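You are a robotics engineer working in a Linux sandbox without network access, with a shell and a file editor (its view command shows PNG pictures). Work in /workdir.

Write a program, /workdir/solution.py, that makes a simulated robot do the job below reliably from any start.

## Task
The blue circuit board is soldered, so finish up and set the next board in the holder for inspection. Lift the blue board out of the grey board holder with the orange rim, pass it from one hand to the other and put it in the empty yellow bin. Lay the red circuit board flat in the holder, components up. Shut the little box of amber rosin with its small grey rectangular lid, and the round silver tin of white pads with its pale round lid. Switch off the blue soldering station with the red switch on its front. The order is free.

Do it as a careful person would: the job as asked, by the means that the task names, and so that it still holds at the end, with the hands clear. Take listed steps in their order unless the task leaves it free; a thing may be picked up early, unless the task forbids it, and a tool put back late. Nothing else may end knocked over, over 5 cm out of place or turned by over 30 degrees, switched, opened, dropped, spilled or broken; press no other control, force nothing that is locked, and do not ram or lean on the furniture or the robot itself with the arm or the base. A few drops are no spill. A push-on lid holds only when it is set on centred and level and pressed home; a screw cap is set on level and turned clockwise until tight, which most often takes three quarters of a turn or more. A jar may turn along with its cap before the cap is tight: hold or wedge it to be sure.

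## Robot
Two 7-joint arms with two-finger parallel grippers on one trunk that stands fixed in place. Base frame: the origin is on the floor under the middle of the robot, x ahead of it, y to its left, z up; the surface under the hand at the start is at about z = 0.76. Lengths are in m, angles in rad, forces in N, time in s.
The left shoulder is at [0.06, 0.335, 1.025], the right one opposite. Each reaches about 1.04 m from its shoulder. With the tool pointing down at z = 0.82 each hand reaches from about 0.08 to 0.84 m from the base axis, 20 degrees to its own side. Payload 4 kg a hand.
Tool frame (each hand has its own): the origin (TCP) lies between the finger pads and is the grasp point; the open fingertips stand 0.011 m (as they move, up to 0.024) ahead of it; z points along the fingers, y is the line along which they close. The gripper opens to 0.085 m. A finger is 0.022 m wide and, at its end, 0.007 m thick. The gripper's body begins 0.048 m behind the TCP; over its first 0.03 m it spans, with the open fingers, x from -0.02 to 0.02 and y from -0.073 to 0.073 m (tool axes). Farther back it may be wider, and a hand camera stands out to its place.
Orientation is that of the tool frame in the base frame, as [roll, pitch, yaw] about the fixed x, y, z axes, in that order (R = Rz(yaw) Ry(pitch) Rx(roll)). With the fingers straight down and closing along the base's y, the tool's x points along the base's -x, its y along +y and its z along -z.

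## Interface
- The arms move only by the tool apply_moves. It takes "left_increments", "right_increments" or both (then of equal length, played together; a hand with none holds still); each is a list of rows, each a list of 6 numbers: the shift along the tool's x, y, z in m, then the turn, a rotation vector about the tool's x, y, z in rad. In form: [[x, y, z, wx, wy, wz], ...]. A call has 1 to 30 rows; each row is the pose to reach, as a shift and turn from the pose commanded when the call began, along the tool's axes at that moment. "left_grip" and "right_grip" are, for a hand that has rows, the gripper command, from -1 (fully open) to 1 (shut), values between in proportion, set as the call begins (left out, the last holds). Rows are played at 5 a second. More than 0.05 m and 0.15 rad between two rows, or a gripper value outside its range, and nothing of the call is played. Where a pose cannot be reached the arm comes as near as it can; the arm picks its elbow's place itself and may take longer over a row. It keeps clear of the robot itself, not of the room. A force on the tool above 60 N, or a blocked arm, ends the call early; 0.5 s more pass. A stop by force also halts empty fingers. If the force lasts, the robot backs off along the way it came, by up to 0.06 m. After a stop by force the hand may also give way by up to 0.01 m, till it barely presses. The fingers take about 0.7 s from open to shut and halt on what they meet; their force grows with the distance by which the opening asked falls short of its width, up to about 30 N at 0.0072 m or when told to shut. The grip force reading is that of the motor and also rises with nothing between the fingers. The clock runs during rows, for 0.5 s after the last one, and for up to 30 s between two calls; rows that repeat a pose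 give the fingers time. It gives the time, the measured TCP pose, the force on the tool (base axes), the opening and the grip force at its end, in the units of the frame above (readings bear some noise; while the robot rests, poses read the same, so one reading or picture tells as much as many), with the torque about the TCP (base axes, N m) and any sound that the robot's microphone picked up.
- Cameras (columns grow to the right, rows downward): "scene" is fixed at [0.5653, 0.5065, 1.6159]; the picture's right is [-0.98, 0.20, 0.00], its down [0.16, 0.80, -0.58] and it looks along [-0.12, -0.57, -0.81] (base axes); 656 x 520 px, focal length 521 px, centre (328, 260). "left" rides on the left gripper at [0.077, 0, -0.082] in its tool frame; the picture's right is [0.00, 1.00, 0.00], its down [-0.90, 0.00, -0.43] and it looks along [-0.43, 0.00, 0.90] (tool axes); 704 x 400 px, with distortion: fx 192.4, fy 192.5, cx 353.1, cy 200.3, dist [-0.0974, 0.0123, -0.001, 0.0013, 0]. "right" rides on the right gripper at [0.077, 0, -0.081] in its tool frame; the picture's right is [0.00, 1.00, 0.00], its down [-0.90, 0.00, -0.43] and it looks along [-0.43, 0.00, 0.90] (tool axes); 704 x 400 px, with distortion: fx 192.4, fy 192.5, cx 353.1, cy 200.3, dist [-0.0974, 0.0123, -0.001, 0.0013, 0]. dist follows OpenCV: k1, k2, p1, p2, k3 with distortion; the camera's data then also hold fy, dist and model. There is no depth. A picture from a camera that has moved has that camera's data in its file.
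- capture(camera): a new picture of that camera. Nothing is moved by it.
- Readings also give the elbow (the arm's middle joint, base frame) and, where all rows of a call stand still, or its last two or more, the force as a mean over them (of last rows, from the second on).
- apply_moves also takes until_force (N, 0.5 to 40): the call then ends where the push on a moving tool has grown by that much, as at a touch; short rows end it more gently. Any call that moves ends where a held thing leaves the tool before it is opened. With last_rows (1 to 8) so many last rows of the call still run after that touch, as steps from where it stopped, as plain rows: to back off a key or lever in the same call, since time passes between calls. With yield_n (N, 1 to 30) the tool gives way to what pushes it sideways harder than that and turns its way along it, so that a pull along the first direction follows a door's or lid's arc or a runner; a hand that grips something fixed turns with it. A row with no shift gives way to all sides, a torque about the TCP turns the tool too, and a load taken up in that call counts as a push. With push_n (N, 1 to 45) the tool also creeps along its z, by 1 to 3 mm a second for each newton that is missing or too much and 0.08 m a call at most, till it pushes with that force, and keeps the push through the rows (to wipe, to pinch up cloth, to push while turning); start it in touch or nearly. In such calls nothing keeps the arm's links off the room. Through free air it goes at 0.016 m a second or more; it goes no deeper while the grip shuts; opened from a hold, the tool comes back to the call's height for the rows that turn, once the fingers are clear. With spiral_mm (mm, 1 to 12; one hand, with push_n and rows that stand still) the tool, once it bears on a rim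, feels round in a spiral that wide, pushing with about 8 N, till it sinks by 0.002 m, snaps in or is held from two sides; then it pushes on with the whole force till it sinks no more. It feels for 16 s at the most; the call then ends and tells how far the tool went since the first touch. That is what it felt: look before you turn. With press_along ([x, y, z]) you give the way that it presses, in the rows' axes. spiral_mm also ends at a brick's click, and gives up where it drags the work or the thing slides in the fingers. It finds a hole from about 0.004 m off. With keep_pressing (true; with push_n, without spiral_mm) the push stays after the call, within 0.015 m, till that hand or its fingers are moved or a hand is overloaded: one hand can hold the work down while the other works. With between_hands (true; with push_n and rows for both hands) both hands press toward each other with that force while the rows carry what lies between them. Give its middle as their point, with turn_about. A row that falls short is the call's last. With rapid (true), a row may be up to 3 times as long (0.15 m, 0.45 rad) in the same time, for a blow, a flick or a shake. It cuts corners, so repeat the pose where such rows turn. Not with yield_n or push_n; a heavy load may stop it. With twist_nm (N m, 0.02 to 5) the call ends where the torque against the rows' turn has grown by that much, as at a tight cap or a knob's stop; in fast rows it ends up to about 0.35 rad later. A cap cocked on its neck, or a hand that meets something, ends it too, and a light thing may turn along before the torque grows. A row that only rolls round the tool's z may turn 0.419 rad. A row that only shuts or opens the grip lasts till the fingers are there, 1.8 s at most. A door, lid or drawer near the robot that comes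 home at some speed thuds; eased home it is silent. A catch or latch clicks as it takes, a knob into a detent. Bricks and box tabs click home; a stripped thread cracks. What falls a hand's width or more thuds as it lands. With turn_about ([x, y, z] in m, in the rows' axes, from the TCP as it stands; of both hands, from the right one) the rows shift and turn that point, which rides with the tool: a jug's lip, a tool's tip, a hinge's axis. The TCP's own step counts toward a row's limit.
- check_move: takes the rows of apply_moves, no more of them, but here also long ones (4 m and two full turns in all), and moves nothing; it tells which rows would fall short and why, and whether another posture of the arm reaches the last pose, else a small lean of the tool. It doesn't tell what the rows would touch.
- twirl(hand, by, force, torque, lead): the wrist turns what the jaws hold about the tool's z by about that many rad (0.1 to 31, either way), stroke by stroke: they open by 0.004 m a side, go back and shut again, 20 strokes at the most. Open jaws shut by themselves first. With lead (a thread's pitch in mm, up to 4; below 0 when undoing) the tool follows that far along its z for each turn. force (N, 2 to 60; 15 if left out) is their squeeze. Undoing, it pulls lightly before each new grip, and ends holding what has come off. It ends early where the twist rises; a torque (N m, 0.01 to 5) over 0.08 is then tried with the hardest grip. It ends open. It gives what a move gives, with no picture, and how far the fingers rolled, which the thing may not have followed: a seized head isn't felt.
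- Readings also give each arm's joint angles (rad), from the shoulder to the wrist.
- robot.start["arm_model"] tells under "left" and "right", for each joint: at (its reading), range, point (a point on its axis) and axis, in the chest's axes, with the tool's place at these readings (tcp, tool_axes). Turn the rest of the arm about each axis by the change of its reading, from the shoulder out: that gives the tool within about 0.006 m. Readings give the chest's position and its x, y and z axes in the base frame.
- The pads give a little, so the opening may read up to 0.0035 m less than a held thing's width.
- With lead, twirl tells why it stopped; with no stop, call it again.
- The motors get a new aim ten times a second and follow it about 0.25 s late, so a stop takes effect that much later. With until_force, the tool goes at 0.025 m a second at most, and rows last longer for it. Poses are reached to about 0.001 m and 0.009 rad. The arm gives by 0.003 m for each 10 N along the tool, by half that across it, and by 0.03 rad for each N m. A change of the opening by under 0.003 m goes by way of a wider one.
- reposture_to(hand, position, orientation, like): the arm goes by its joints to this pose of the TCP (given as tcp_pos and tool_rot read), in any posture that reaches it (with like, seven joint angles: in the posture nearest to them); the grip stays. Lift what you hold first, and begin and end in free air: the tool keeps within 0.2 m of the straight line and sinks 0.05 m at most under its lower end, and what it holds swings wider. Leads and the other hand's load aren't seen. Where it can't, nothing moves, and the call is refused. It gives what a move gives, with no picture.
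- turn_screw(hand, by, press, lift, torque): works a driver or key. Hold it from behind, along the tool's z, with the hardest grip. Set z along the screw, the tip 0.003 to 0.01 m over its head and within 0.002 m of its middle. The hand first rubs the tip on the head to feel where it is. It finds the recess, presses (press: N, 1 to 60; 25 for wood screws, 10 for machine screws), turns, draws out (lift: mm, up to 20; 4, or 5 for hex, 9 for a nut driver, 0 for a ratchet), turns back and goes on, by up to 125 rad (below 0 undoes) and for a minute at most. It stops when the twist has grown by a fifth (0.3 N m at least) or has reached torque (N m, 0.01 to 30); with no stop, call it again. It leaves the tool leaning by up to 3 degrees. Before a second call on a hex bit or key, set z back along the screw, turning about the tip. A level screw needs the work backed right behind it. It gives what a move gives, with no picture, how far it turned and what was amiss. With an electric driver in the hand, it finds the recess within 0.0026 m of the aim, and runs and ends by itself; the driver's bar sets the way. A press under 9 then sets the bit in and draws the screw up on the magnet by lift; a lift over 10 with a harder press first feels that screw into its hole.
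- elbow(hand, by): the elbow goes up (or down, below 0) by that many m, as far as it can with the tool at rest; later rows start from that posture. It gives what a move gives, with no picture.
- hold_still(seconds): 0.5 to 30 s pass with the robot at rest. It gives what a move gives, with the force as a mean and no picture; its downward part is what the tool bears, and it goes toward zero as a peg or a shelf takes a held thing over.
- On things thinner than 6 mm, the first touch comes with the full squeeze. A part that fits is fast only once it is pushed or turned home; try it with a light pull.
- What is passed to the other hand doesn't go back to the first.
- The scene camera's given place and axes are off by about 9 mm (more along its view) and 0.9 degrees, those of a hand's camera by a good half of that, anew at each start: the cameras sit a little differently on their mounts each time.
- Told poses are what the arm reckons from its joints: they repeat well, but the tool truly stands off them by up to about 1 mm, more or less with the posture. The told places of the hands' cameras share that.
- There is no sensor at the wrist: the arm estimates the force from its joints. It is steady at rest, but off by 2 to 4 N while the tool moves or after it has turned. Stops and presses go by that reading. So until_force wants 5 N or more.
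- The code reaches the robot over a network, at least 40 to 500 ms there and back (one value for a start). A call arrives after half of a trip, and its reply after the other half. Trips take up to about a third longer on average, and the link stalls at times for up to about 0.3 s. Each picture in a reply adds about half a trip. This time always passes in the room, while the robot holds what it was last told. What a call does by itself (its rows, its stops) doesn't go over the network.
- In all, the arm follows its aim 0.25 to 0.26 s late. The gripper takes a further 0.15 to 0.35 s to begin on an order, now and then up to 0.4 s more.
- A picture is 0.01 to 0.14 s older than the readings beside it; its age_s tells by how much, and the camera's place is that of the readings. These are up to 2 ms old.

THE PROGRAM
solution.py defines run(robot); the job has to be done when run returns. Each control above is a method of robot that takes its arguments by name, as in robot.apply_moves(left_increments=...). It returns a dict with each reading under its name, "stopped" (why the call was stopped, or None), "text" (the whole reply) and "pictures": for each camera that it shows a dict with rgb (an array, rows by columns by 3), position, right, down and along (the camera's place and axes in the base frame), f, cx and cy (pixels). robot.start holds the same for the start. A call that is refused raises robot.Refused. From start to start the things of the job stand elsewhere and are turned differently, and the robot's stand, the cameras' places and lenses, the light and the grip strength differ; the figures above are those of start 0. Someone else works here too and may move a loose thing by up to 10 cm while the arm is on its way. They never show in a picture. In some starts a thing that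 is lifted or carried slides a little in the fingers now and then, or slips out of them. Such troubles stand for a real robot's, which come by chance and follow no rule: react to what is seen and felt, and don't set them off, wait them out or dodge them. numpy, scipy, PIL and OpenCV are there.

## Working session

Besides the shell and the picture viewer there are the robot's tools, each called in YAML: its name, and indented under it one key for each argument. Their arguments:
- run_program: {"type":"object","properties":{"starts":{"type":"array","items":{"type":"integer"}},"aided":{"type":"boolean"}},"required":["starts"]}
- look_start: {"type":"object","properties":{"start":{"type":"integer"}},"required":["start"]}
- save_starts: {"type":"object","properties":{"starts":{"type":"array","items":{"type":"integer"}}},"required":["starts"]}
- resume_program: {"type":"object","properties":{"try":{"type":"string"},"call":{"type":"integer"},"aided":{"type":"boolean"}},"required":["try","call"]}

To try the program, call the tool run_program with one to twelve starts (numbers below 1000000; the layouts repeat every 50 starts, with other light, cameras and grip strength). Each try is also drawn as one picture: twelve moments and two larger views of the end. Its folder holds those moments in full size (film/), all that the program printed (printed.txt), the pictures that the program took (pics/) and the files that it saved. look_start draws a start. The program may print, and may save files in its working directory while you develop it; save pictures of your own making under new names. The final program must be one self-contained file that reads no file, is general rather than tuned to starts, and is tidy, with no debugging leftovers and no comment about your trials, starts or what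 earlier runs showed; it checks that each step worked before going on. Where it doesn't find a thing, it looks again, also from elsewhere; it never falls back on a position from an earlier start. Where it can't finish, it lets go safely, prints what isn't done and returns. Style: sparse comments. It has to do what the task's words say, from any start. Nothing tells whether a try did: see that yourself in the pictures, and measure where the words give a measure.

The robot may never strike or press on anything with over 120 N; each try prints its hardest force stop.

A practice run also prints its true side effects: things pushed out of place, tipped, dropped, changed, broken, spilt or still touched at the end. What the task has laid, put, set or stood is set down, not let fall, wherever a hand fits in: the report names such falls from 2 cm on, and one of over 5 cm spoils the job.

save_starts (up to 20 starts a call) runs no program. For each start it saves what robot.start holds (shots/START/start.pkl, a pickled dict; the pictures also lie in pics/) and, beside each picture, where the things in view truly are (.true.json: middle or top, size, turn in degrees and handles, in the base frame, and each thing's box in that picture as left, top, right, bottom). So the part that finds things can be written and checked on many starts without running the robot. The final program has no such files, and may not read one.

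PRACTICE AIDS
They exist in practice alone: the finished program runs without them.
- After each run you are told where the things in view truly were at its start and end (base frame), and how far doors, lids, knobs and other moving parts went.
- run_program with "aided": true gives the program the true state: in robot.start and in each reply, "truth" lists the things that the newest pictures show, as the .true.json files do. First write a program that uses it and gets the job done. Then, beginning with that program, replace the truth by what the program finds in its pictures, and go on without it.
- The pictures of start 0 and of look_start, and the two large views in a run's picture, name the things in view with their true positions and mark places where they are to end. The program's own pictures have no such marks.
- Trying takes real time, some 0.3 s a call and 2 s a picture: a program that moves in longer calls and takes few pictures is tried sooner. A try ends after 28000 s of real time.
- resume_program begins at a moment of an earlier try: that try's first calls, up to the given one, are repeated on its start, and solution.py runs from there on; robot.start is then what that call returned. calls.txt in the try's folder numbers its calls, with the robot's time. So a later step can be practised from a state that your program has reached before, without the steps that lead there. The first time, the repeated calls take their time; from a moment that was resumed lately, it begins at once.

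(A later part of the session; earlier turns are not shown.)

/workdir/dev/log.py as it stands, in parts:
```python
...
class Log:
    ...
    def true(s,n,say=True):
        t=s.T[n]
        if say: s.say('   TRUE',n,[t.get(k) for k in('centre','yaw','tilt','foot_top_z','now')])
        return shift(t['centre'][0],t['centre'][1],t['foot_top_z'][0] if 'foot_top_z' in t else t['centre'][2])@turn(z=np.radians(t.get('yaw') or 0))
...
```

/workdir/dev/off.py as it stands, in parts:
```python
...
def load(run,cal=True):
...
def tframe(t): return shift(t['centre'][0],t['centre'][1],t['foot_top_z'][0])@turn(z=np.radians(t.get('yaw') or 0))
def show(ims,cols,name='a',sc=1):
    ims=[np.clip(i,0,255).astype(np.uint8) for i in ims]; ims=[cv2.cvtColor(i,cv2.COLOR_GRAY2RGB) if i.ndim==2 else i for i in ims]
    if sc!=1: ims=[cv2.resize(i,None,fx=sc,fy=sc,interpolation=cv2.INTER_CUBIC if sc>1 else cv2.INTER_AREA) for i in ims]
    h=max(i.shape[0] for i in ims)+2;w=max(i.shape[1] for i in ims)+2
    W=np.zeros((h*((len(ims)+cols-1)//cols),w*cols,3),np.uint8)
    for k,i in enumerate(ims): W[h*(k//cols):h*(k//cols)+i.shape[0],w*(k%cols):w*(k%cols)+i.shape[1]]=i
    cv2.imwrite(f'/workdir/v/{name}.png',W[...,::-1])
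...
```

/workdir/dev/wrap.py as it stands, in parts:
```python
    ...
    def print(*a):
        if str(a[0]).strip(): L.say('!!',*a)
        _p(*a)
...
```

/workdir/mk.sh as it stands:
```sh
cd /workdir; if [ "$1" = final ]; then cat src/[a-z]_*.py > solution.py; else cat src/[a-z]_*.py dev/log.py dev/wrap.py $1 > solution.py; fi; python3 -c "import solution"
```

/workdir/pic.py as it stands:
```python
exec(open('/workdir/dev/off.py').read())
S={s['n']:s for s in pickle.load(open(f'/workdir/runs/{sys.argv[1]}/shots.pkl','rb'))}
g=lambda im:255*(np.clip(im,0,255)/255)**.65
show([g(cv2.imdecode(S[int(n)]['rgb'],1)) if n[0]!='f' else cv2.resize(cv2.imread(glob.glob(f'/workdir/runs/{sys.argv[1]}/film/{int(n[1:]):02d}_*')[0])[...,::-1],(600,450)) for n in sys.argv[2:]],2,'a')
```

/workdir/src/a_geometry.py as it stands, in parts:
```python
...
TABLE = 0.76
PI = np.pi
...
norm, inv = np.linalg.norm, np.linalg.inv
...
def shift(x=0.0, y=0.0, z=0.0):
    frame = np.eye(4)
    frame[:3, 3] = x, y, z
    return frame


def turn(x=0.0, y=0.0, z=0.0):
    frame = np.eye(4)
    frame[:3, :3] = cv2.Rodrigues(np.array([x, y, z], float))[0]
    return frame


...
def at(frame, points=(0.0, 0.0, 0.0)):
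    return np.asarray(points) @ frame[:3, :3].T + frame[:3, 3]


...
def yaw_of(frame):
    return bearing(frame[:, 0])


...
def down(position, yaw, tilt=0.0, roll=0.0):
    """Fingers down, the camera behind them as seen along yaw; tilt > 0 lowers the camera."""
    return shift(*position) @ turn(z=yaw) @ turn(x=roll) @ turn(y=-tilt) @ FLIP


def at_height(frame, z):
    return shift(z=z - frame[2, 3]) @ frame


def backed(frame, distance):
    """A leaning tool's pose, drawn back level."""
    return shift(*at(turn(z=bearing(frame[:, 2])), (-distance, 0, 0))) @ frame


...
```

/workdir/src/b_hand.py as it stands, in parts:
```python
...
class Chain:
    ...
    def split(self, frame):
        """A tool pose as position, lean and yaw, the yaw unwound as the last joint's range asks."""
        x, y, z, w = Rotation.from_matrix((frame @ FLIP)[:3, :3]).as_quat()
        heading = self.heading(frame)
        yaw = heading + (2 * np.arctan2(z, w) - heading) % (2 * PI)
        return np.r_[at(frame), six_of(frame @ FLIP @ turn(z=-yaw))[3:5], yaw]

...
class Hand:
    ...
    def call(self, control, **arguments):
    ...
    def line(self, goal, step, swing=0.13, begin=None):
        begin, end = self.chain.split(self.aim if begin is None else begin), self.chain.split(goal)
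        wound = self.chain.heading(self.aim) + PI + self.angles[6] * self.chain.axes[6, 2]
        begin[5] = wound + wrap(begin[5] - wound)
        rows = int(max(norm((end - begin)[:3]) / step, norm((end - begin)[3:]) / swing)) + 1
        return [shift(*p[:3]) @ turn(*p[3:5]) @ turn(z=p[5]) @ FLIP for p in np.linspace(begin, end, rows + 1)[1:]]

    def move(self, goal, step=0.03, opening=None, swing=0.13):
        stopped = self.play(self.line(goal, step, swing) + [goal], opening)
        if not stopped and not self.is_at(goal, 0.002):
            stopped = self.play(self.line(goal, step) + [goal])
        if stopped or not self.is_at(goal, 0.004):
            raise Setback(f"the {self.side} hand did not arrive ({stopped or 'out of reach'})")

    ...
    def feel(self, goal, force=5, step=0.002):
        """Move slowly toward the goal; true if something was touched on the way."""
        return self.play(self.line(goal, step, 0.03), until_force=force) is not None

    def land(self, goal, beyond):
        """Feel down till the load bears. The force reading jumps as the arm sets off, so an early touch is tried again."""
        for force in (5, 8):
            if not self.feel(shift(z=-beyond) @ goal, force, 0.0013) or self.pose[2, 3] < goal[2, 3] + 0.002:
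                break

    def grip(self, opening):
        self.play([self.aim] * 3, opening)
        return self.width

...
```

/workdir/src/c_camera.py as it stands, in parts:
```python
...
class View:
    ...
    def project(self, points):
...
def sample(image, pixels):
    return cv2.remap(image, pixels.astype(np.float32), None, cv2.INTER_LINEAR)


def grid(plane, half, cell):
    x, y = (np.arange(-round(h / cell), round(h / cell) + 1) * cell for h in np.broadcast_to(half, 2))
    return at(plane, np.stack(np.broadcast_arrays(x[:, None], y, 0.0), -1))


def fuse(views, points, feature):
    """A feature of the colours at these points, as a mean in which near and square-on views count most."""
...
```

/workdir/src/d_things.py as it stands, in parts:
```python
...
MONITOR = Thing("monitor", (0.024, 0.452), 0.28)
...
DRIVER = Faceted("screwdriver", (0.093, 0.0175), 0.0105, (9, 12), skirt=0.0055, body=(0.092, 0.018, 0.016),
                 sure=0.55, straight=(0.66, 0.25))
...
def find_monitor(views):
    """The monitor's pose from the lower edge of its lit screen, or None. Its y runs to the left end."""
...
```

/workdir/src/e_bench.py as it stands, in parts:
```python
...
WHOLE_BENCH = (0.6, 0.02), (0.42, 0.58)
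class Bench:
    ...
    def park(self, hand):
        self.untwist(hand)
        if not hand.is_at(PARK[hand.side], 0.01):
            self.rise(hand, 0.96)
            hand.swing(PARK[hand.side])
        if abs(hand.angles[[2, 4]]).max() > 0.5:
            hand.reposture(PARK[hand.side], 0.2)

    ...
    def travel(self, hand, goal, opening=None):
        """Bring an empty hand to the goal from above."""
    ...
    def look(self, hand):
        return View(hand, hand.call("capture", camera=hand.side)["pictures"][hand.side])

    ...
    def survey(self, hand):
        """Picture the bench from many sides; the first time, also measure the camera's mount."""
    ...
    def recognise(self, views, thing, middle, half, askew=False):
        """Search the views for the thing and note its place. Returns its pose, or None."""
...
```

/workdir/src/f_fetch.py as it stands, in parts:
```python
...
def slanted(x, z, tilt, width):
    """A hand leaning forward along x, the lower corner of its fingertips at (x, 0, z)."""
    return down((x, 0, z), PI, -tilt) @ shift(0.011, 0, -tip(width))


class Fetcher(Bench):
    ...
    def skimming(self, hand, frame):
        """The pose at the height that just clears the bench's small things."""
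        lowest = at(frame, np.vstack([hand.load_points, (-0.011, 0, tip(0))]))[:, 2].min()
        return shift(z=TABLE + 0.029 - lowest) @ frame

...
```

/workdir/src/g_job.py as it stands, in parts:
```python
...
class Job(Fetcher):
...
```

View /workdir/v/a.png

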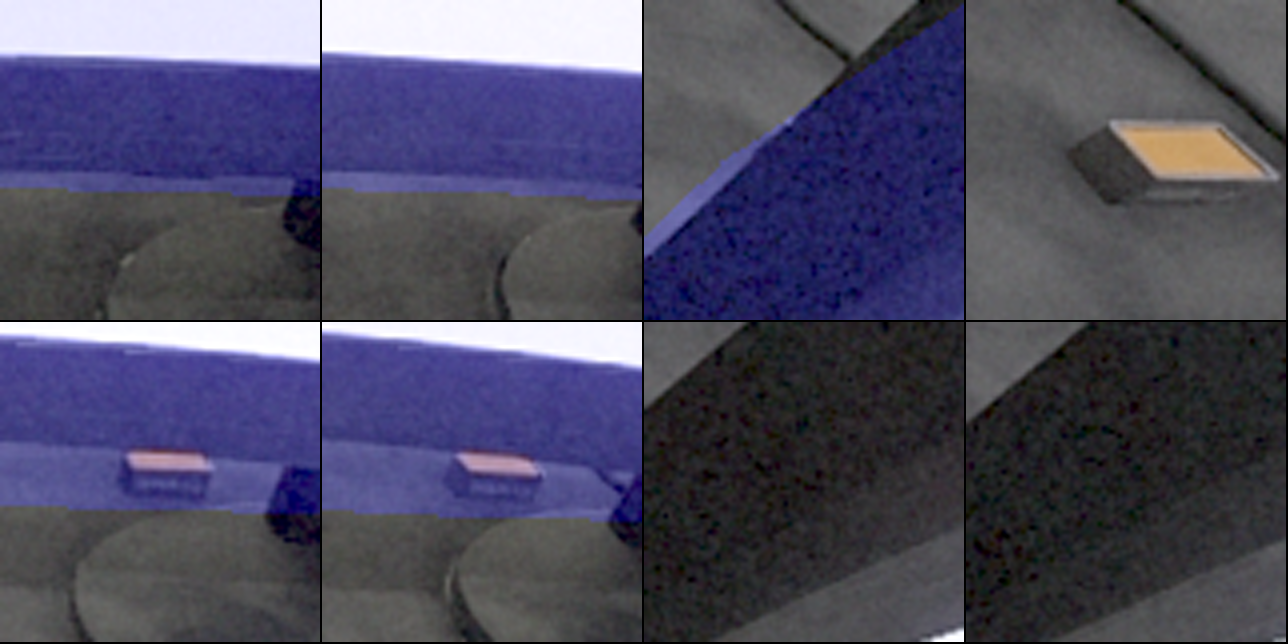

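```bash
cd /workdir && ls runs/030_start59 runs/030_start59/film; python3 - <<'E'
exec(open('/workdir/dev/off.py').read())
V=load('runs/030_start59')
for v in V:
    if 540<v.n<700 or v.n<40:
        try: M=find_monitor([v])
        except Exception as e: M=None
        if M is not None:
            c=M@shift(-MONITOR.half[0],MONITOR.half[1]); y=yaw_of(M); p=at(c)
            print(v.n,at(v.frame).round(3),'x at y=-.2: %.4f'%(p[0]-np.tan(y)*(-.2-p[1])),round(y,3))
print([k for k in V[-1].s['truth']])
E
grep -E "^(619|620|621|622|623|624|628) " runs/030_start59/log.txt | cut -c1-250
```

```text
runs/030_start59:
calls.txt
cand.pkl
film
film.png
log.txt
mount.pkl
pics
printed.txt
shots.pkl
solution.py

runs/030_start59/film:
00_0s.png
01_75s.png
02_190s.png
03_307s.png
04_584s.png
05_892s.png
06_1226s.png
07_1682s.png
08_2318s.png
09_2705s.png
10_3158s.png
11_3569s.png
24 [ 0.556 -0.29   0.984] x at y=-.2: 0.7440 -0.087
31 [ 0.577 -0.116  0.997] x at y=-.2: 0.7429 -0.085
553 [ 0.548 -0.146  0.907] x at y=-.2: 0.7428 -0.084
556 [ 0.565 -0.057  0.907] x at y=-.2: 0.7426 -0.083
630 [ 0.548 -0.146  0.907] x at y=-.2: 0.7728 -0.211
633 [ 0.565 -0.057  0.907] x at y=-.2: 0.7722 -0.211
636 [ 0.729 -0.026  0.908] x at y=-.2: 0.7751 -0.209
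663 [ 0.548 -0.145  0.908] x at y=-.2: 0.7768 -0.212
666 [ 0.566 -0.057  0.907] x at y=-.2: 0.7769 -0.211
669 [ 0.729 -0.026  0.908] x at y=-.2: 0.7753 -0.218
['blue power board', 'yellow parts bin', 'salvaged circuit board', 'board holder bed', 'rosin box', 'alcohol pad tin', 'soldering station switch', 'soldering iron', 'iron cord', 'rechargeable cell', 'board holder', 'paste spreader', 'iron heat dial', 'iron stand', 'dust brush', 'drive caddy', 'laptop', 'memory module', 'laptop lid', 'mouse main button', 'mouse wheel', 'computer mouse', 'mouse menu button', 'solder reel', 'pad minus key', 'laptop fan wheel', 'card reader', 'rosin box lid', 'battery lock slider', 'screw carton lid', 'small screw carton', 'cross screwdriver', 'solid state drive', 'paste pot lid', 'thermal paste pot', 'ashtray collar', 'caddy screw', 'cup ashtray', 'data cable plug', 'monitor panel', 'monitor', 'cut data cable', 'stylus', 'hard drive', 'alcohol tin lid', 'soldering station', 'heat sink', 'brass wool', 'pad plus key', 'pad enter key', 'pad star key', 'pad nine key', 'pad six key', 'pad three key', 'pad slash key', 'pad eight key', 'second contact spring', 'cell charger', 'drive dock switch', 'clone key', 'memory test key', 'antistatic tray', 'first contact spring', 'memory tester', 'pad zero key', 'phone battery', 'stubby nut driver', 'wire scrap']
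619 1021s r glide<rake<fetch_rosin<shut_rosin 646.9 -219.4 812.7 | -3.14 -1.12 0.12 F 1.2 -0.1 0.9 w 18.0 q -0.5 1.6 -1.2 2.2 -0.2 -1.5 1.3
620 1024s r glide<rake<fetch_rosin<shut_rosin 684.1 -284.0 801.9 | -3.13 -1.10 -0.25 F -5.8 -0.4 2.4 w 18.0 q -0.5 1.6 -1.3 2.1 -0.3 -1.7 1.2
621 1025s r move<glide<rake<fetch_rosin 684.2 -283.9 801.8 | -3.13 -1.10 -0.24 F -5.4 -0.5 2.0 w 18.0 q -0.5 1.6 -1.3 2.1 -0.3 -1.7 1.2
622 1027s r move<rake<fetch_rosin<shut_rosin 705.4 -287.9 800.7 | -3.14 -1.01 -0.24 F -4.1 4.5 1.4 w 18.0 q -0.5 1.6 -1.3 2.0 -0.5 -1.6 1.3
623 1028s r move<rake<fetch_rosin<shut_rosin 705.4 -288.0 801.0 | -3.14 -1.01 -0.23 F -8.3 4.9 0.2 w 18.0 q -0.5 1.6 -1.3 2.0 -0.5 -1.6 1.3
624 1033s r move<rake<fetch_rosin<shut_rosin 729.1 -220.3 804.2 | 3.14 -1.02 -0.24 F 0.1 -0.2 1.7 w 18.0 q -0.3 1.6 -1.3 1.8 -0.5 -1.6 1.3
628 1043s r glide<peer<rake<fetch_rosin 596.8 -154.1 809.4 | 3.14 -1.16 -0.08 F 0.2 0.0 2.7 w 18.0 q -0.0 1.5 -1.0 2.2 -0.5 -1.9 0.8
```

```bash
cd /workdir && python3 - <<'E'
exec(open('/workdir/dev/off.py').read())
V=load('runs/030_start59')
for v in V:
    if 550<v.n<665:
        T=v.s['truth']; print(v.n,*[(k[:9],T[k]['centre'],T[k].get('yaw'),T[k].get('tilt')) for k in('monitor','cup ashtray','cross screwdriver')], at(inv(v.tool),T['cross screwdriver']['centre']).round(4))
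print(T['monitor'],T['monitor panel'])
E
python3 pic.py 030_start59 556 630 612 633
```

```text
553 ('monitor', [0.719, -0.34, 0.855], -95.0, 0) ('cup ashtr', [0.67, -0.311, 0.805], -102.0, 0) ('cross scr', [0.633, 0.11, 0.768], 82.0, 0) [-0.0316 -0.2662  0.0295]
556 ('monitor', [0.719, -0.34, 0.855], -95.0, 0) ('cup ashtr', [0.67, -0.311, 0.805], -102.0, 0) ('cross scr', [0.633, 0.11, 0.768], 82.0, 0) [-0.0352 -0.1761  0.0207]
559 ('monitor', [0.719, -0.34, 0.855], -95.0, 0) ('cup ashtr', [0.67, -0.311, 0.805], -102.0, 0) ('cross scr', [0.633, 0.11, 0.768], 82.0, 0) [-0.1007 -0.1313 -0.1253]
562 ('monitor', [0.719, -0.34, 0.855], -95.0, 0) ('cup ashtr', [0.67, -0.311, 0.805], -102.0, 0) ('cross scr', [0.633, 0.11, 0.768], 82.0, 0) [-0.1214 -0.1312 -0.1711]
576 ('monitor', [0.719, -0.34, 0.855], -95.0, 0) ('cup ashtr', [0.67, -0.311, 0.805], -102.0, 0) ('cross scr', [0.633, 0.11, 0.768], 82.0, 0) [ 0.0464 -0.3945  0.1219]
579 ('monitor', [0.719, -0.34, 0.855], -95.0, 0) ('cup ashtr', [0.67, -0.311, 0.805], -102.0, 0) ('cross scr', [0.633, 0.11, 0.768], 82.0, 0) [ 0.0463 -0.4546  0.1217]
595 ('monitor', [0.719, -0.34, 0.855], -95.0, 0) ('cup ashtr', [0.673, -0.389, 0.805], -105.0, 0) ('cross scr', [0.633, 0.11, 0.768], 82.0, 0) [ 0.0433 -0.4616  0.1213]
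598 ('monitor', [0.719, -0.34, 0.855], -95.0, 0) ('cup ashtr', [0.673, -0.389, 0.805], -105.0, 0) ('cross scr', [0.633, 0.11, 0.768], 82.0, 0) [ 0.044  -0.522   0.1202]
608 ('monitor', [0.719, -0.34, 0.855], -95.0, 0) ('cup ashtr', [0.673, -0.389, 0.805], -105.0, 0) ('cross scr', [0.633, 0.11, 0.768], 82.0, 0) [0.0341 0.0506 0.1776]
612 ('monitor', [0.719, -0.34, 0.855], -95.0, 0) ('cup ashtr', [0.673, -0.389, 0.805], -105.0, 0) ('cross scr', [0.633, 0.11, 0.768], 82.0, 0) [0.0148 0.0034 0.1339]
630 ('monitor', [0.735, -0.337, 0.855], -102.0, 0) ('cup ashtr', [0.682, -0.38, 0.805], -112.0, 0) ('cross scr', [0.673, -0.162, 0.804], -5.0, 8) [0.0261 0.0014 0.0723]
633 ('monitor', [0.735, -0.337, 0.855], -102.0, 0) ('cup ashtr', [0.682, -0.38, 0.805], -112.0, 0) ('cross scr', [0.69, -0.073, 0.804], -5.0, 8) [0.0262 0.0008 0.072 ]
636 ('monitor', [0.735, -0.337, 0.855], -102.0, 0) ('cup ashtr', [0.682, -0.38, 0.805], -112.0, 0) ('cross scr', [0.853, -0.042, 0.804], -5.0, 8) [0.0251 0.0011 0.0721]
639 ('monitor', [0.735, -0.337, 0.855], -102.0, 0) ('cup ashtr', [0.682, -0.38, 0.805], -112.0, 0) ('cross scr', [0.903, -0.046, 0.805], -5.0, 8) [0.0259 0.0012 0.0718]
663 ('monitor', [0.735, -0.337, 0.855], -102.0, 0) ('cup ashtr', [0.682, -0.38, 0.805], -112.0, 0) ('cross scr', [0.635, 0.108, 0.768], 81.0, 60) [-0.0308 -0.2643  0.0317]
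{'name': 'monitor', 'centre': [0.735, -0.337, 0.855], 'size': [0.214, 0.162, 0.19], 'yaw': -102.0, 'tilt': 0, 'foot_top_z': [0.76, 0.95]} {'name': 'monitor panel', 'centre': [0.762, -0.344, 0.95], 'handles': [[0.762, -0.344, 1.09]], 'moves': 'turns', 'axis': [0.21, 0.98, 0.0], 'pivot': [0.781, -0.348, 0.93], 'now': -0.0, 'shut_open': [0.0, 15.0]}
```

View /workdir/v/a.png

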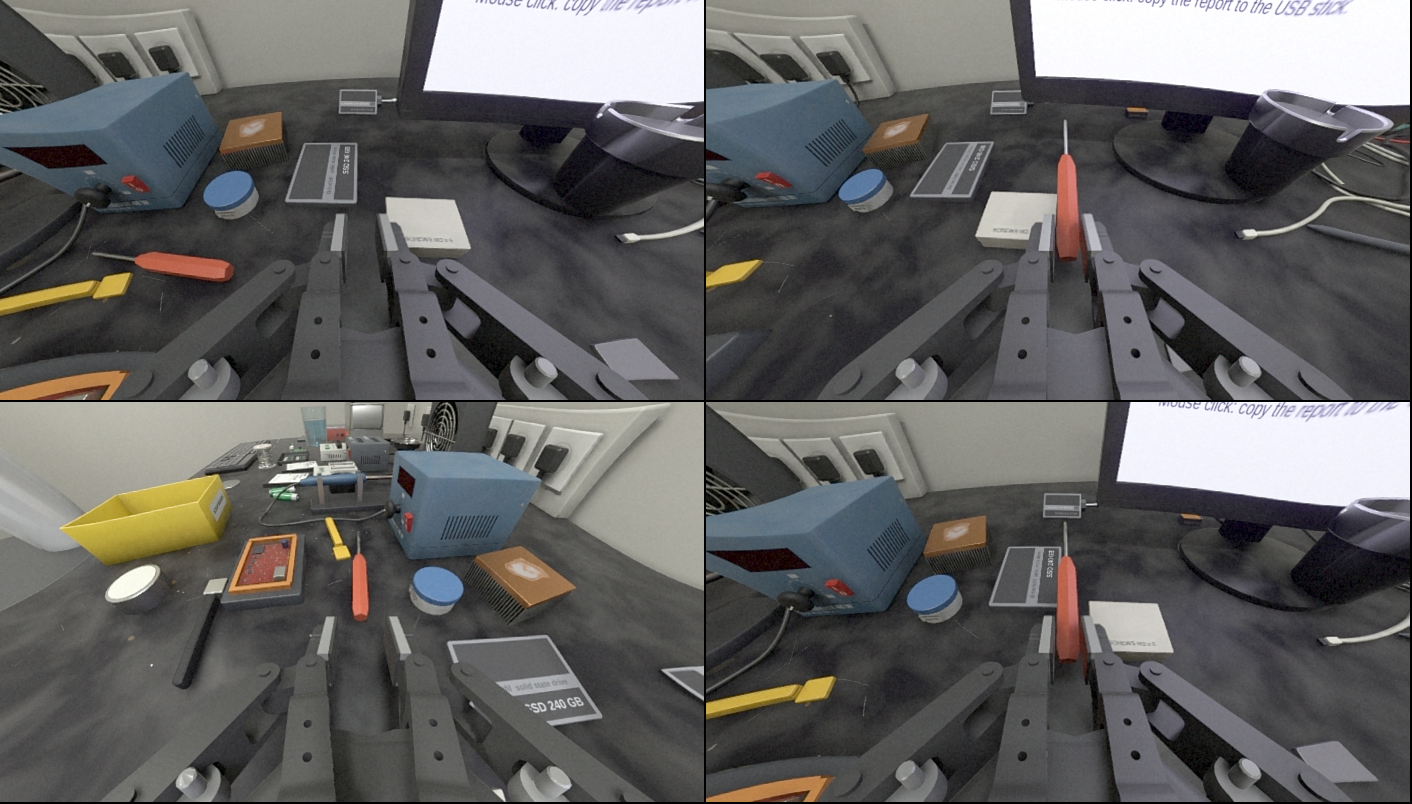

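```bash
cd /workdir && cat > dev/t23.py <<'E'
exec(open('/workdir/dev/off.py').read())
ims=[]
for run,ns in (('030_start59',(553,556,630)),('030_start71',None)):
    V=load('runs/'+run); M=find_monitor(V[:16])
    if ns is None: ns=[v.n for v in V if 'peer' in v.who][:2]+[v.n for v in V if 'peer' in v.who][-2:-1]
    for v in V:
        if v.n in ns:
            T=v.s['truth']['monitor']; F=tframe(T)@turn(z=PI/2)
            print(v.n,T['centre'],T['yaw'],at(M@shift(-.029)).round(4),np.degrees(yaw_of(M)))
            pl=F@shift(.041,0,.02)@turn(y=PI/2)@turn(x=PI)
            P=grid(pl,(.03,.055),.00025); im=255*(sample(v.rgb,v.project(P))/255)**.4
            for y in (-.029,.029): im[::6,int(220+y/.00025)]=(0,255,0)
            im[int(120+.0095/.00025),::6]=(0,255,0)
            ims.append(im)
show(ims,3)
E
python3 dev/t23.py
```

```text
553 [0.719, -0.34, 0.855] -95.0 [ 0.7138 -0.3405  0.81  ] -4.869725046427693
556 [0.719, -0.34, 0.855] -95.0 [ 0.7138 -0.3405  0.81  ] -4.869725046427693
630 [0.735, -0.337, 0.855] -102.0 [ 0.7138 -0.3405  0.81  ] -4.869725046427693
298 [0.719, -0.34, 0.855] -95.0 [ 0.7188 -0.3393  0.81  ] -4.687562784718946
301 [0.719, -0.34, 0.855] -95.0 [ 0.7188 -0.3393  0.81  ] -4.687562784718946
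500 [0.719, -0.34, 0.855] -95.0 [ 0.7188 -0.3393  0.81  ] -4.687562784718946
```

View /workdir/v/a.png

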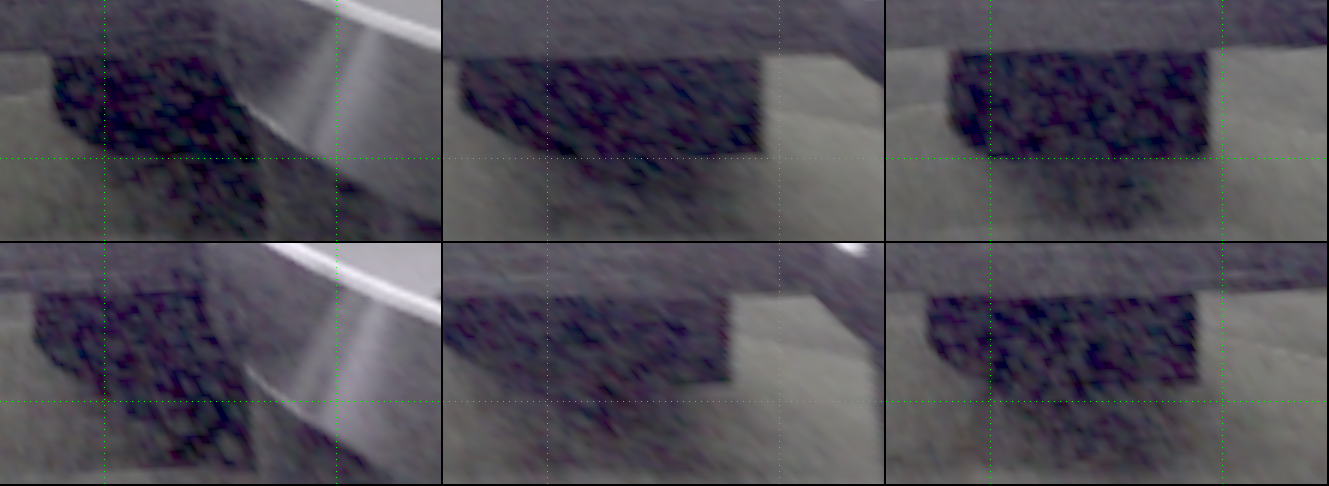

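```bash
cd /workdir && sed -n '618,624p' runs/030_start59/calls.txt | cut -c1-600; ls dev; cat dev/only_rosin.py; cat dev/t9.py
```

```text
618 1012.5 s apply_moves
619 1020.8 s apply_moves
620 1023.9 s apply_moves
621 1025.0 s apply_moves
622 1027.0 s apply_moves
623 1028.2 s apply_moves
624 1032.9 s apply_moves
ba0.py
base0.py
cam0.py
e1.py
e2.py
e20.py
e21.py
e22.py
e23.py
e3.py
kin0.py
log.py
m1.py
mon.py
off.py
only_rosin.py
t0.py
t1.py
t10.py
t11.py
t12.py
t13.py
t14.py
t15.py
t16.py
t17.py
t18.py
t19.py
t2.py
t20.py
t21.py
t22.py
t23.py
t3.py
t4.py
t5.py
t6.py
t7.py
t8.py
t9.py
wrap.py
x0.py
x1.py
x2.py

Job.switch_off=Job.shut_tin=Job.bin_blue_board=Job.seat_red_board=lambda s:None
exec(open('/workdir/dev/off.py').read())
def bench2(s):
    J=bench(s); J.places[MONITOR]=m=J.o@shift(.804,-.169,.81)@turn(z=-.08)@shift(.012,-.224)
    J.places[FOOT]=at_height(m @ shift(-0.029), TABLE); J.places[ASHTRAY]=J.o@shift(.72,-.361,TABLE)
    J.places[CARTON]=J.o@shift(.699,-.17,TABLE)@turn(z=np.radians(82)); J.places[DRIVER]=J.o@shift(.683,.06,TABLE)@turn(z=np.radians(82))@shift(-.03)
    J.places[NECK]=at_height(m @ shift(0.024), TABLE)
    J.places[RED]=J.places[BLUE]
    return J
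def dry(J,h,f):
    M=J.monitor_corner()
    def play(rows,*a,**k): h.aim=rows[-1]
    h.play=play; h.move=lambda g,*a,**k:play([g])
    st=lambda *p:J.skimming(h,M@down((*p,0),PI,-1.15))
    h.aim=shift(z=.008)@backed(J.places[DRIVER]@inv(h.held),.012); J.glide(h,f[0]); h.aim=f[-1]
    for p in ((-0.15, -0.05), (-0.14, 0.04),(0.02, 0.085), (0.07, 0.085),(-.08,.085)): J.glide(h,st(*p)); assert h.reaches(h.aim),p
    J.glide(h,f[0]); J.glide(h,shift(z=.008)@J.places[DRIVER]@inv(h.held))
if __name__=='__main__':
  for s in (5,12,38,30,9,21):
    J=bench2(s); h=J.right; M=J.monitor_corner(); t=time.time()
    def desc(w): return w and 'head %.0f tilt %.2f open %.0f w %.0f'%(np.degrees(bearing(w[0][:,2])),tilt_of(w[0]@FLIP),w[2]*1000,w[3]*1000)
    if at(inv(M)@J.places[ROSIN])[1]<-float(sys.argv[2]): J.places[ASHTRAY]=M@shift(-.058,-.198-float(sys.argv[1]))
    w=J.slanted_grip(h,ROSIN,.003); d=J.slanted_grip(h,DRIVER,.003)
    print(s,at(inv(M)@J.places[ROSIN]).round(3)[:2],desc(w),'| driver',d is not None,'%.1fs'%(time.time()-t))
    if not w:
        h.load,h.held=DRIVER,d[1]; h.readings['right_width']=.018
        for k in range(10):
            t=time.time()
            try: f=J.stroke(h)
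            except Setback as e: print('   ',e); break
            dry(J,h,f)
            tp=at(f[1]@h.held,DRIVER_TIP); ax=(f[0]@h.held)[:3,0]; over=(tp-at(J.places[ROSIN]))@ax
            J.places[ROSIN]=shift(*at(f[3]-f[1])+at(J.places[ROSIN]))@turn(z=bearing(ax)); w=J.slanted_grip(h,ROSIN,.006)
            print('    yaw %.0f over %.0f slant %.2f ->'%(np.degrees(bearing(ax)+.08),over*1000,-(f[1]@h.held)[2,0]),at(inv(M)@J.places[ROSIN]).round(3)[:2],'tip',at(inv(M)@f[2]@h.held,DRIVER_TIP).round(3)[:2],desc(w),'%.1fs'%(time.time()-t))
            if w: break
```

```bash
cd /workdir && cat > dev/e24.py <<'E'

def _run(L):
    J=Job.__new__(Job); import pickle
    R=dict(pickle.load(open('/workdir/shots/9/start.pkl','rb'))) if 'arm_model' not in L.start else {}
    R.update(L.start); h=Hand(L,'right',R)
    def snap():
        h.call('capture',camera='right'); L.true('monitor'); L.true('cross screwdriver')
    snap()
    hover=down((.6842,-.2839,.8018),PI-.24,-1.10)
    b=at_height(backed(hover,.03),.8135)
    h.move(b,.012); snap()
    for f in h.line(hover,.006): h.move(f); snap()
    for f in h.line(down((.7060,-.2890,.8007),PI-.24,-1.01),.008): h.move(f); snap()
E
sh mk.sh dev/e24.py
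```

```text
(no output)
```

resume_program:
  try: "030_start59"
  call: 619
  aided: true

```text
start 59: the program ran to its end; ended at 1034 s after 17 calls; force stops 0; side effects: solder reel was pushed out of place; ash cup was pushed out of place; screwdriver was pushed out of place; screwdriver is still touched; picture: runs/031_start59/film.png
truly, at the start (base frame, m): blue power board middle [0.53, 0.12, 0.779], turned -90.0 degrees; yellow parts bin middle [0.34, 0.255, 0.79], turned 98.0 degrees; salvaged circuit board middle [0.392, 0.002, 0.765], turned -30.0 degrees; board holder bed top [0.53, 0.12, 0.774], turned -90.0 degrees; rosin box middle [0.847, -0.298, 0.766], turned -97.0 degrees; alcohol pad tin middle [0.385, 0.093, 0.771], turned -75.0 degrees; soldering station switch middle [0.693, 0.134, 0.803], turned to 12.0 degrees (shut -12.0, open 12.0); soldering iron middle [0.656, 0.29, 0.803], turned -90.0 degrees; iron cord middle [0.57, 0.245, 0.771]; rechargeable cell middle [0.528, 0.331, 0.767], turned -113.0 degrees; board holder middle [0.53, 0.12, 0.77], turned -90.0 degrees; rechargeable cell middle [0.516, 0.364, 0.767], turned -82.0 degrees; paste spreader middle [0.61, 0.18, 0.764], turned -82.0 degrees; iron heat dial middle [0.683, 0.174, 0.8], turned to -120.0 degrees (shut -120.0, open 120.0); iron stand middle [0.65, 0.29, 0.786], turned -90.0 degrees; dust brush middle [0.474, 0.058, 0.765], turned 90.0 degrees
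truly, at the end (base frame, m): blue power board middle [0.34, 0.257, 0.769], turned 99.0 degrees; yellow parts bin middle [0.34, 0.255, 0.79], turned 98.0 degrees; salvaged circuit board middle [0.53, 0.12, 0.779], turned -90.0 degrees; board holder bed top [0.53, 0.12, 0.774], turned -90.0 degrees; rosin box middle [0.847, -0.298, 0.766], turned -97.0 degrees; alcohol pad tin middle [0.377, 0.105, 0.771], turned -78.0 degrees; soldering station switch middle [0.693, 0.134, 0.801], turned to -12.0 degrees (shut -12.0, open 12.0); cross screwdriver middle [0.762, -0.304, 0.784], turned -15.0 degrees; monitor middle [0.721, -0.34, 0.855], turned -95.0 degrees; data cable plug middle [0.616, -0.325, 0.763], turned 87.0 degrees; cup ashtray middle [0.674, -0.389, 0.805], turned -106.0 degrees; ashtray collar middle [0.674, -0.389, 0.847], turned -106.0 degrees; rosin box lid middle [0.54, -0.23, 0.762], turned -90.0 degrees; screw carton lid middle [0.649, -0.12, 0.777], turned -98.0 degrees; monitor panel middle [0.748, -0.343, 0.95], turned to -0.0 degrees (shut 0.0, open 15.0); small screw carton middle [0.649, -0.12, 0.768], turned -98.0 degrees
truly, parts that move: soldering station switch turns from -12 (shut) to 12 (open) degrees: 12 at the start, -12 to 12 on the way, -12 at the end; iron heat dial turns from -120 (shut) to 120 (open) degrees: -120 at the start, -120 to -120 on the way, -120 at the end; laptop lid turns from 0 (shut) to 130 (open) degrees: -0 at the start, -0 to -0 on the way, -0 at the end; mouse main button slides from 0 (shut) to 1 (open) mm: -0 at the start, -0 to -0 on the way, -0 at the end; mouse wheel turns from 0 (shut) to 360 (open) degrees: 0 at the start, 0 to 0 on the way, 0 at the end; mouse menu button slides from 0 (shut) to 1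 (open) mm: -0 at the start, -0 to -0 on the way, -0 at the end; pad minus key slides from 0 (shut) to 3 (open) mm: -0 at the start, -0 to -0 on the way, -0 at the end; laptop fan wheel turns from 0 (shut) to 360 (open) degrees: 0 at the start, 0 to 0 on the way, 0 at the end
```

```bash
cd /workdir && grep -v PIC runs/031_start59/log.txt | head -28 | cut -c1-130
```

```text
   TRUE monitor [[0.719, -0.34, 0.855], -95.0, 0, [0.76, 0.95], None]
   TRUE cross screwdriver [[0.724, -0.212, 0.797], 6.0, 2, [0.787, 0.807], None]
2 1023s r move<_run 655.3 -276.4 813.8 | 3.14 -1.10 -0.24 F -0.4 0.9 1.1 w 18.0 q -0.4 1.6 -1.3 2.1 -0.4 -1.8 1.2
   TRUE monitor [[0.719, -0.34, 0.855], -95.0, 0, [0.76, 0.95], None]
   TRUE cross screwdriver [[0.73, -0.297, 0.797], -15.0, 3, [0.785, 0.808], None]
4 1025s r move<_run 660.4 -277.7 811.8 | 3.14 -1.10 -0.24 F -0.9 0.5 0.1 w 18.0 q -0.4 1.6 -1.3 2.1 -0.4 -1.8 1.2
   TRUE monitor [[0.719, -0.34, 0.855], -95.0, 0, [0.76, 0.95], None]
   TRUE cross screwdriver [[0.735, -0.298, 0.795], -15.0, 3, [0.783, 0.807], None]
6 1026s r move<_run 665.3 -279.1 809.3 | 3.14 -1.10 -0.24 F -0.7 2.5 1.3 w 18.0 q -0.4 1.6 -1.3 2.1 -0.4 -1.8 1.2
   TRUE monitor [[0.719, -0.34, 0.855], -95.0, 0, [0.76, 0.95], None]
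   TRUE cross screwdriver [[0.74, -0.3, 0.792], -15.0, 3, [0.781, 0.804], None]
8 1028s r move<_run 669.4 -280.2 808.3 | 3.14 -1.10 -0.24 F -0.1 1.6 1.7 w 18.0 q -0.4 1.6 -1.3 2.1 -0.4 -1.8 1.2
   TRUE monitor [[0.719, -0.34, 0.855], -95.0, 0, [0.76, 0.95], None]
   TRUE cross screwdriver [[0.744, -0.301, 0.791], -15.0, 3, [0.78, 0.803], None]
10 1029s r move<_run 674.4 -281.4 805.5 | 3.14 -1.10 -0.24 F 0.1 2.2 1.8 w 18.0 q -0.4 1.6 -1.3 2.1 -0.4 -1.7 1.2
   TRUE monitor [[0.719, -0.34, 0.855], -95.0, 0, [0.76, 0.95], None]
   TRUE cross screwdriver [[0.749, -0.302, 0.789], -15.0, 3, [0.777, 0.8], None]
12 1030s r move<_run 679.5 -282.7 803.9 | 3.14 -1.10 -0.24 F -0.9 1.4 3.9 w 18.0 q -0.4 1.6 -1.3 2.1 -0.4 -1.7 1.2
   TRUE monitor [[0.719, -0.34, 0.855], -95.0, 0, [0.76, 0.95], None]
   TRUE cross screwdriver [[0.754, -0.303, 0.787], -15.0, 3, [0.775, 0.798], None]
14 1032s r move<_run 683.9 -284.0 801.6 | 3.14 -1.10 -0.24 F -0.7 1.9 4.2 w 18.0 q -0.4 1.6 -1.3 2.1 -0.4 -1.7 1.2
   TRUE monitor [[0.719, -0.34, 0.855], -95.0, 0, [0.76, 0.95], None]
   TRUE cross screwdriver [[0.758, -0.304, 0.785], -15.0, 3, [0.773, 0.796], None]
16 1033s r move<_run 685.5 -283.0 800.4 | 3.14 -1.06 -0.24 F -14.0 2.7 3.6 w 18.0 q -0.5 1.6 -1.3 2.0 -0.4 -1.7 1.2
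17 1034s r move<_run 688.2 -282.8 799.9 | 3.14 -1.06 -0.23 F -20.7 5.2 3.2 w 18.0 q -0.5 1.6 -1.3 2.0 -0.4 -1.7 1.2
Traceback (most recent call last):
  File "solution.py", line 1528, in run
    try: _run(L)
```

```bash
cd /workdir && python3 - <<'E'
exec(open('/workdir/dev/off.py').read())
V=load('runs/030_start71')
T=V[-1].s['truth']; T0=V[15].s['truth']
for k,t in T0.items():
    c=t.get('centre') or t.get('top')
    if c and .35<c[0]<.85 and -.6<c[1]<.35 and t.get('size'): print(k,c,t['size'],t.get('yaw'))
P=grid(shift(.62,.08,TABLE+.005),(.13,.19),.0004)
im=np.stack([fuse(V[:16],P,lambda r:r[...,k]) for k in range(3)],-1)
show([255*(np.nan_to_num(im[::-1,::-1])/255)**.7],1)
E
```

```text
blue power board [0.53, 0.12, 0.779] [0.076, 0.046, 0.011] -90.0
salvaged circuit board [0.399, -0.013, 0.765] [0.069, 0.052, 0.011] 70.0
board holder bed [0.53, 0.12, 0.774] [0.08, 0.05] -90.0
rosin box [0.84, -0.307, 0.766] [0.034, 0.017, 0.013] -26.0
drive caddy [0.417, -0.244, 0.785] [0.123, 0.071, 0.011] -96.0
card reader [0.476, -0.14, 0.764] [0.038, 0.014, 0.008] 77.0
rosin box lid [0.54, -0.23, 0.762] [0.034, 0.017, 0.004] -90.0
board holder [0.53, 0.12, 0.77] [0.11, 0.08, 0.02] -90.0
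dust brush [0.474, 0.059, 0.765] [0.137, 0.022, 0.01] 90.0
ashtray collar [0.67, -0.311, 0.847] [0.083, 0.083, 0.013] -102.0
computer mouse [0.499, -0.478, 0.774] [0.095, 0.058, 0.028] -102.0
blue memory bundle [0.506, -0.588, 0.785] [0.134, 0.032, 0.019] -114.0
green memory bundle [0.52, -0.565, 0.77] [0.134, 0.032, 0.012] -126.0
screw carton lid [0.649, -0.12, 0.777] [0.062, 0.048, 0.002] -98.0
small screw carton [0.649, -0.12, 0.768] [0.06, 0.046, 0.016] -98.0
cross screwdriver [0.633, 0.11, 0.768] [0.144, 0.018, 0.016] 82.0
solid state drive [0.735, -0.038, 0.763] [0.1, 0.07, 0.007] -6.0
paste pot lid [0.7, 0.055, 0.78] [0.047, 0.047, 0.003] -90.0
thermal paste pot [0.7, 0.055, 0.769] [0.044, 0.044, 0.019] -90.0
cup ashtray [0.67, -0.311, 0.805] [0.075, 0.073, 0.07] -102.0
data cable plug [0.617, -0.325, 0.763] [0.02, 0.007, 0.006] 87.0
monitor [0.719, -0.34, 0.855] [0.214, 0.162, 0.19] -95.0
stylus [0.592, -0.452, 0.764] [0.11, 0.009, 0.008] -116.0
soldering iron [0.656, 0.29, 0.803] [0.015, 0.178, 0.015] -90.0
paste spreader [0.61, 0.18, 0.764] [0.1, 0.018, 0.008] -82.0
iron stand [0.65, 0.29, 0.786] [0.064, 0.15, 0.052] -90.0
soldering station [0.76, 0.17, 0.807] [0.11, 0.13, 0.095] -90.0
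```

View /workdir/v/a.png

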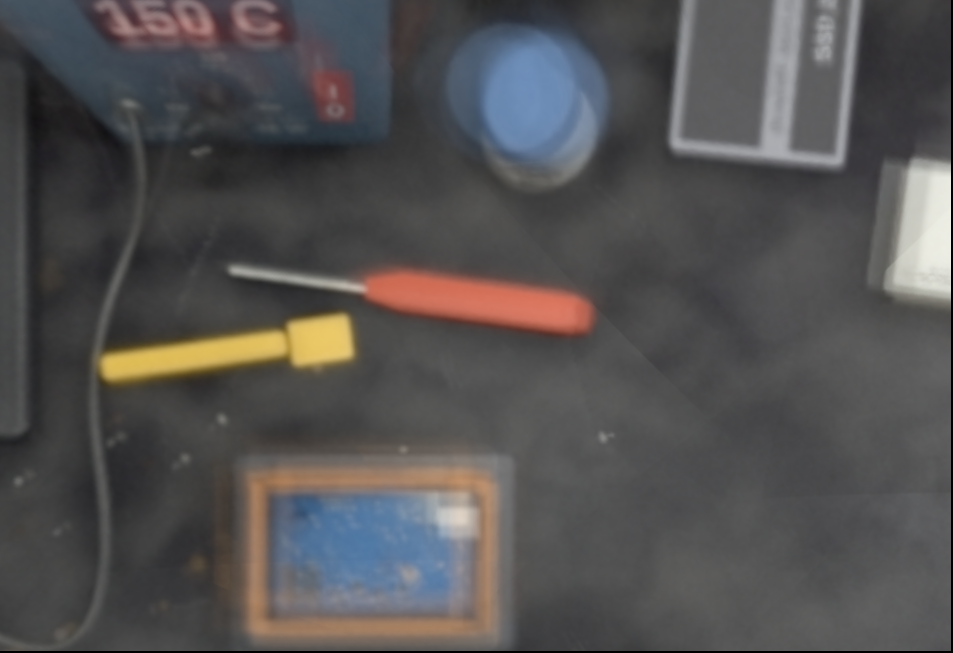

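```bash
cd /workdir && cat > dev/t24.py <<'E'
import glob,re,sys
for f in sorted(glob.glob('runs/0[2-9]*/log.txt')):
    if int(f[5:8])<int(sys.argv[1]): continue
    hold=False; out=[]; last=None; t=0
    for l in open(f):
        m=re.match(r'(\d+) (\d+)s r (\S+) .* w ([\d.]+) q',l)
        if 'TRUE cross' in l and out: out.append('=> '+re.sub(r'.*\], (.*), \[.*',r'\1',l.strip()))
        if not m: continue
        n,t,who,w=int(m[1]),int(m[2]),m[3],float(m[4])
        if who.startswith('grip<scoop<borrow_driver') and w<20: hold=True; last=None; out.append('|')
        if hold and (last is None or abs(w-last)>.15): out.append(f'{t}s:{w}({who.split("<")[0]})'); last=w
        if 'let_go' in who or w<8: hold=False
    if out: print(f[5:-8],*out)
E
python3 dev/t24.py 20
```

```text
020_start12 | 275s:18.0(grip) 377s:17.3(glide) 385s:28.8(grip) => 82.0, 0
020_start21 | 264s:17.9(grip) 408s:28.9(grip) | 501s:17.9(grip) 517s:28.9(grip) | 613s:17.9(grip) 629s:28.9(grip) | 719s:17.9(grip) 735s:28.9(grip) | 828s:17.9(grip) 844s:28.9(grip) | 937s:17.9(grip) 950s:28.9(grip) => 84.0, 0
025_start21 | 294s:17.9(grip) 578s:28.9(grip) | 694s:17.9(grip) 745s:28.9(grip) => 82.0, 0
025_start9 | 318s:18.1(grip) 405s:0.0(glide) | 494s:18.1(grip) 512s:29.6(grip) | 607s:18.1(grip) 641s:16.6(glide) 692s:15.5(glide) 833s:26.3(grip) => 82.0, 120
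026_start21 | 317s:17.9(grip) 508s:28.9(grip) | 595s:17.9(grip) 766s:28.3(grip) => 82.0, 0
026_start30 | 306s:18.0(grip) 527s:28.8(grip) => 82.0, 0
026_start38 | 254s:18.0(grip) 370s:28.4(grip) => 82.0, 0
026_start5 | 251s:18.0(grip) 429s:28.4(grip) => 82.0, 0
026_start9 | 301s:18.1(grip) 485s:29.6(grip) | 569s:18.1(grip) 584s:11.1(move) 585s:0.0(move) => 2.0, 0
029_start12 | 651s:18.0(grip) 661s:17.5(glide) 702s:17.3(glide) 771s:0.0(glide) | 800s:18.0(grip) 809s:17.3(glide) 817s:28.8(grip) => 82.0, 120
029_start21 | 630s:17.9(grip) 967s:28.9(grip) => 82.0, 0
029_start30 | 594s:18.0(grip) 814s:28.8(grip) => 82.0, 0
029_start38 | 663s:18.0(grip) 806s:28.4(grip) => 82.0, 0
029_start5 | 540s:18.0(grip) 717s:28.4(grip) => 82.0, 0
029_start9 | 582s:18.1(grip) 617s:17.0(glide) 658s:16.6(move) 754s:15.5(glide) 880s:26.3(grip) => 80.0, 60
030_start21 | 624s:17.9(grip) 931s:28.9(grip) => 82.0, 0
030_start59 | 1011s:18.0(grip) 1080s:15.6(move) 1086s:26.5(grip) => 81.0, 60
030_start62 | 1013s:17.9(grip) 1128s:28.8(grip) => 82.0, 0
030_start71 | 607s:17.8(grip) 635s:17.1(glide) 675s:15.7(move) 972s:26.2(grip) => 80.0, 60
030_start88 | 543s:17.9(grip) 678s:28.8(grip) => 82.0, 0
```

```bash
cd /workdir && python3 - <<'E'
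exec(open('/workdir/dev/off.py').read())
for r in '020_start12 025_start9 026_start9 029_start12 029_start9 030_start71 030_start21'.split():
    V=load('runs/'+r); last=None; out=[]
    for v in V:
        if 'rake' in v.who and v.width>.01:
            T=v.s['truth']['cross screwdriver']; c=at(inv(v.tool),T['centre'])*1000
            if last is None or norm(c-last)>1.8 or abs(v.width-w)>.0002:
                a=1.15; out.append('%d: along %.0f up %.1f y %.1f tilt %d w %.1f'%(v.n,c[0]*np.cos(a)+c[2]*np.sin(a),c[0]*np.sin(a)-c[2]*np.cos(a),c[1],T['tilt'],v.width*1000)); last=c; w=v.width
    print(r,*out,sep='\n   ')
E
```

```text
020_start12
   127: along 67 up -12.1 y 0.5 tilt 0 w 18.0
025_start9
   164: along 76 up -15.1 y -0.3 tilt 4 w 18.1
   301: along 75 up -12.4 y -0.9 tilt 120 w 18.1
   304: along 76 up -16.6 y -0.3 tilt 101 w 16.6
   322: along 75 up -15.5 y -1.0 tilt 92 w 15.5
   356: along 75 up -17.5 y 0.0 tilt 90 w 15.5
026_start9
   164: along 76 up -10.4 y -0.3 tilt 2 w 18.1
029_start12
   318: along 67 up -14.0 y 0.3 tilt 9 w 17.5
   330: along 66 up -15.1 y -0.3 tilt 17 w 17.3
029_start9
   347: along 76 up -13.2 y -0.7 tilt 1 w 18.1
   350: along 76 up -14.6 y -0.6 tilt 17 w 17.0
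   368: along 76 up -14.6 y -0.2 tilt 19 w 16.6
   409: along 76 up -15.2 y -0.2 tilt 32 w 15.5
   443: along 76 up -13.2 y 0.2 tilt 30 w 15.5
030_start71
   373: along 75 up -15.7 y -1.1 tilt 17 w 17.1
   394: along 75 up -14.3 y -0.2 tilt 29 w 15.7
   415: along 75 up -17.0 y -0.4 tilt 30 w 15.7
   435: along 75 up -20.4 y -0.2 tilt 31 w 15.7
   441: along 75 up -22.7 y -0.9 tilt 31 w 15.7
   456: along 75 up -16.5 y -0.2 tilt 30 w 15.7
030_start21
   348: along 75 up -13.1 y -0.0 tilt 0 w 17.9
```

```bash
cd /workdir && cat > dev/e25.py <<'E'

def canted(x, opening, lift=0.0, CANT=0.45):
    depth = (0.0075 - (opening / 2 + 0.007) * np.sin(CANT)) / np.cos(CANT)
    return shift(z=0.008) @ turn(x=-CANT) @ slanted(x, lift - depth, 0.9, opening)
def _run(L):
    J=Job(L); h=J.right; J.park(J.left); J.survey(h); J.recognise(h.survey,DRIVER,*WHOLE_BENCH)
    def snap():
        h.call('capture',camera='right'); L.true('cross screwdriver')
    D=J.places[DRIVER]; x=-.027
    J.travel(h,J.skimming(h,backed(D@slanted(x,.001,1.05,.017),.05)),.028)
    D=J.recognise([J.look(h)],DRIVER,at(D)[:2],.1)
    for k in range(2):
        h.move(D@canted(x,.028,.015),.01,.028); snap()
        h.feel(D@canted(x,.028),7); h.grip(.02); snap()
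        h.feel(D@canted(x,.02),7); h.grip(0); snap()
        h.move(D@canted(x,.016,.005),.004)
        h.move(D@slanted(x,.014,.9,.016),.004,swing=.06); snap()
        h.land(D@slanted(x,.009,.9,.016),.001); snap()
        h.grip(.0158); snap()
        h.move(D@slanted(x,.0012,1.15,.016),.002,swing=.04); snap()
        h.grip(0); h.move(shift(z=.02)@h.aim); snap()
        held=inv(slanted(x,.0012,1.15,.016))
        h.move(D@shift(z=.0135)@turn(x=-.3)@shift(z=-.009)@inv(held),.004,swing=.06); snap()
        h.grip(.024); snap()
        h.move(shift(z=.03)@h.aim,.008); snap()
E
sh mk.sh dev/e25.py
```

```text
(no output)
```

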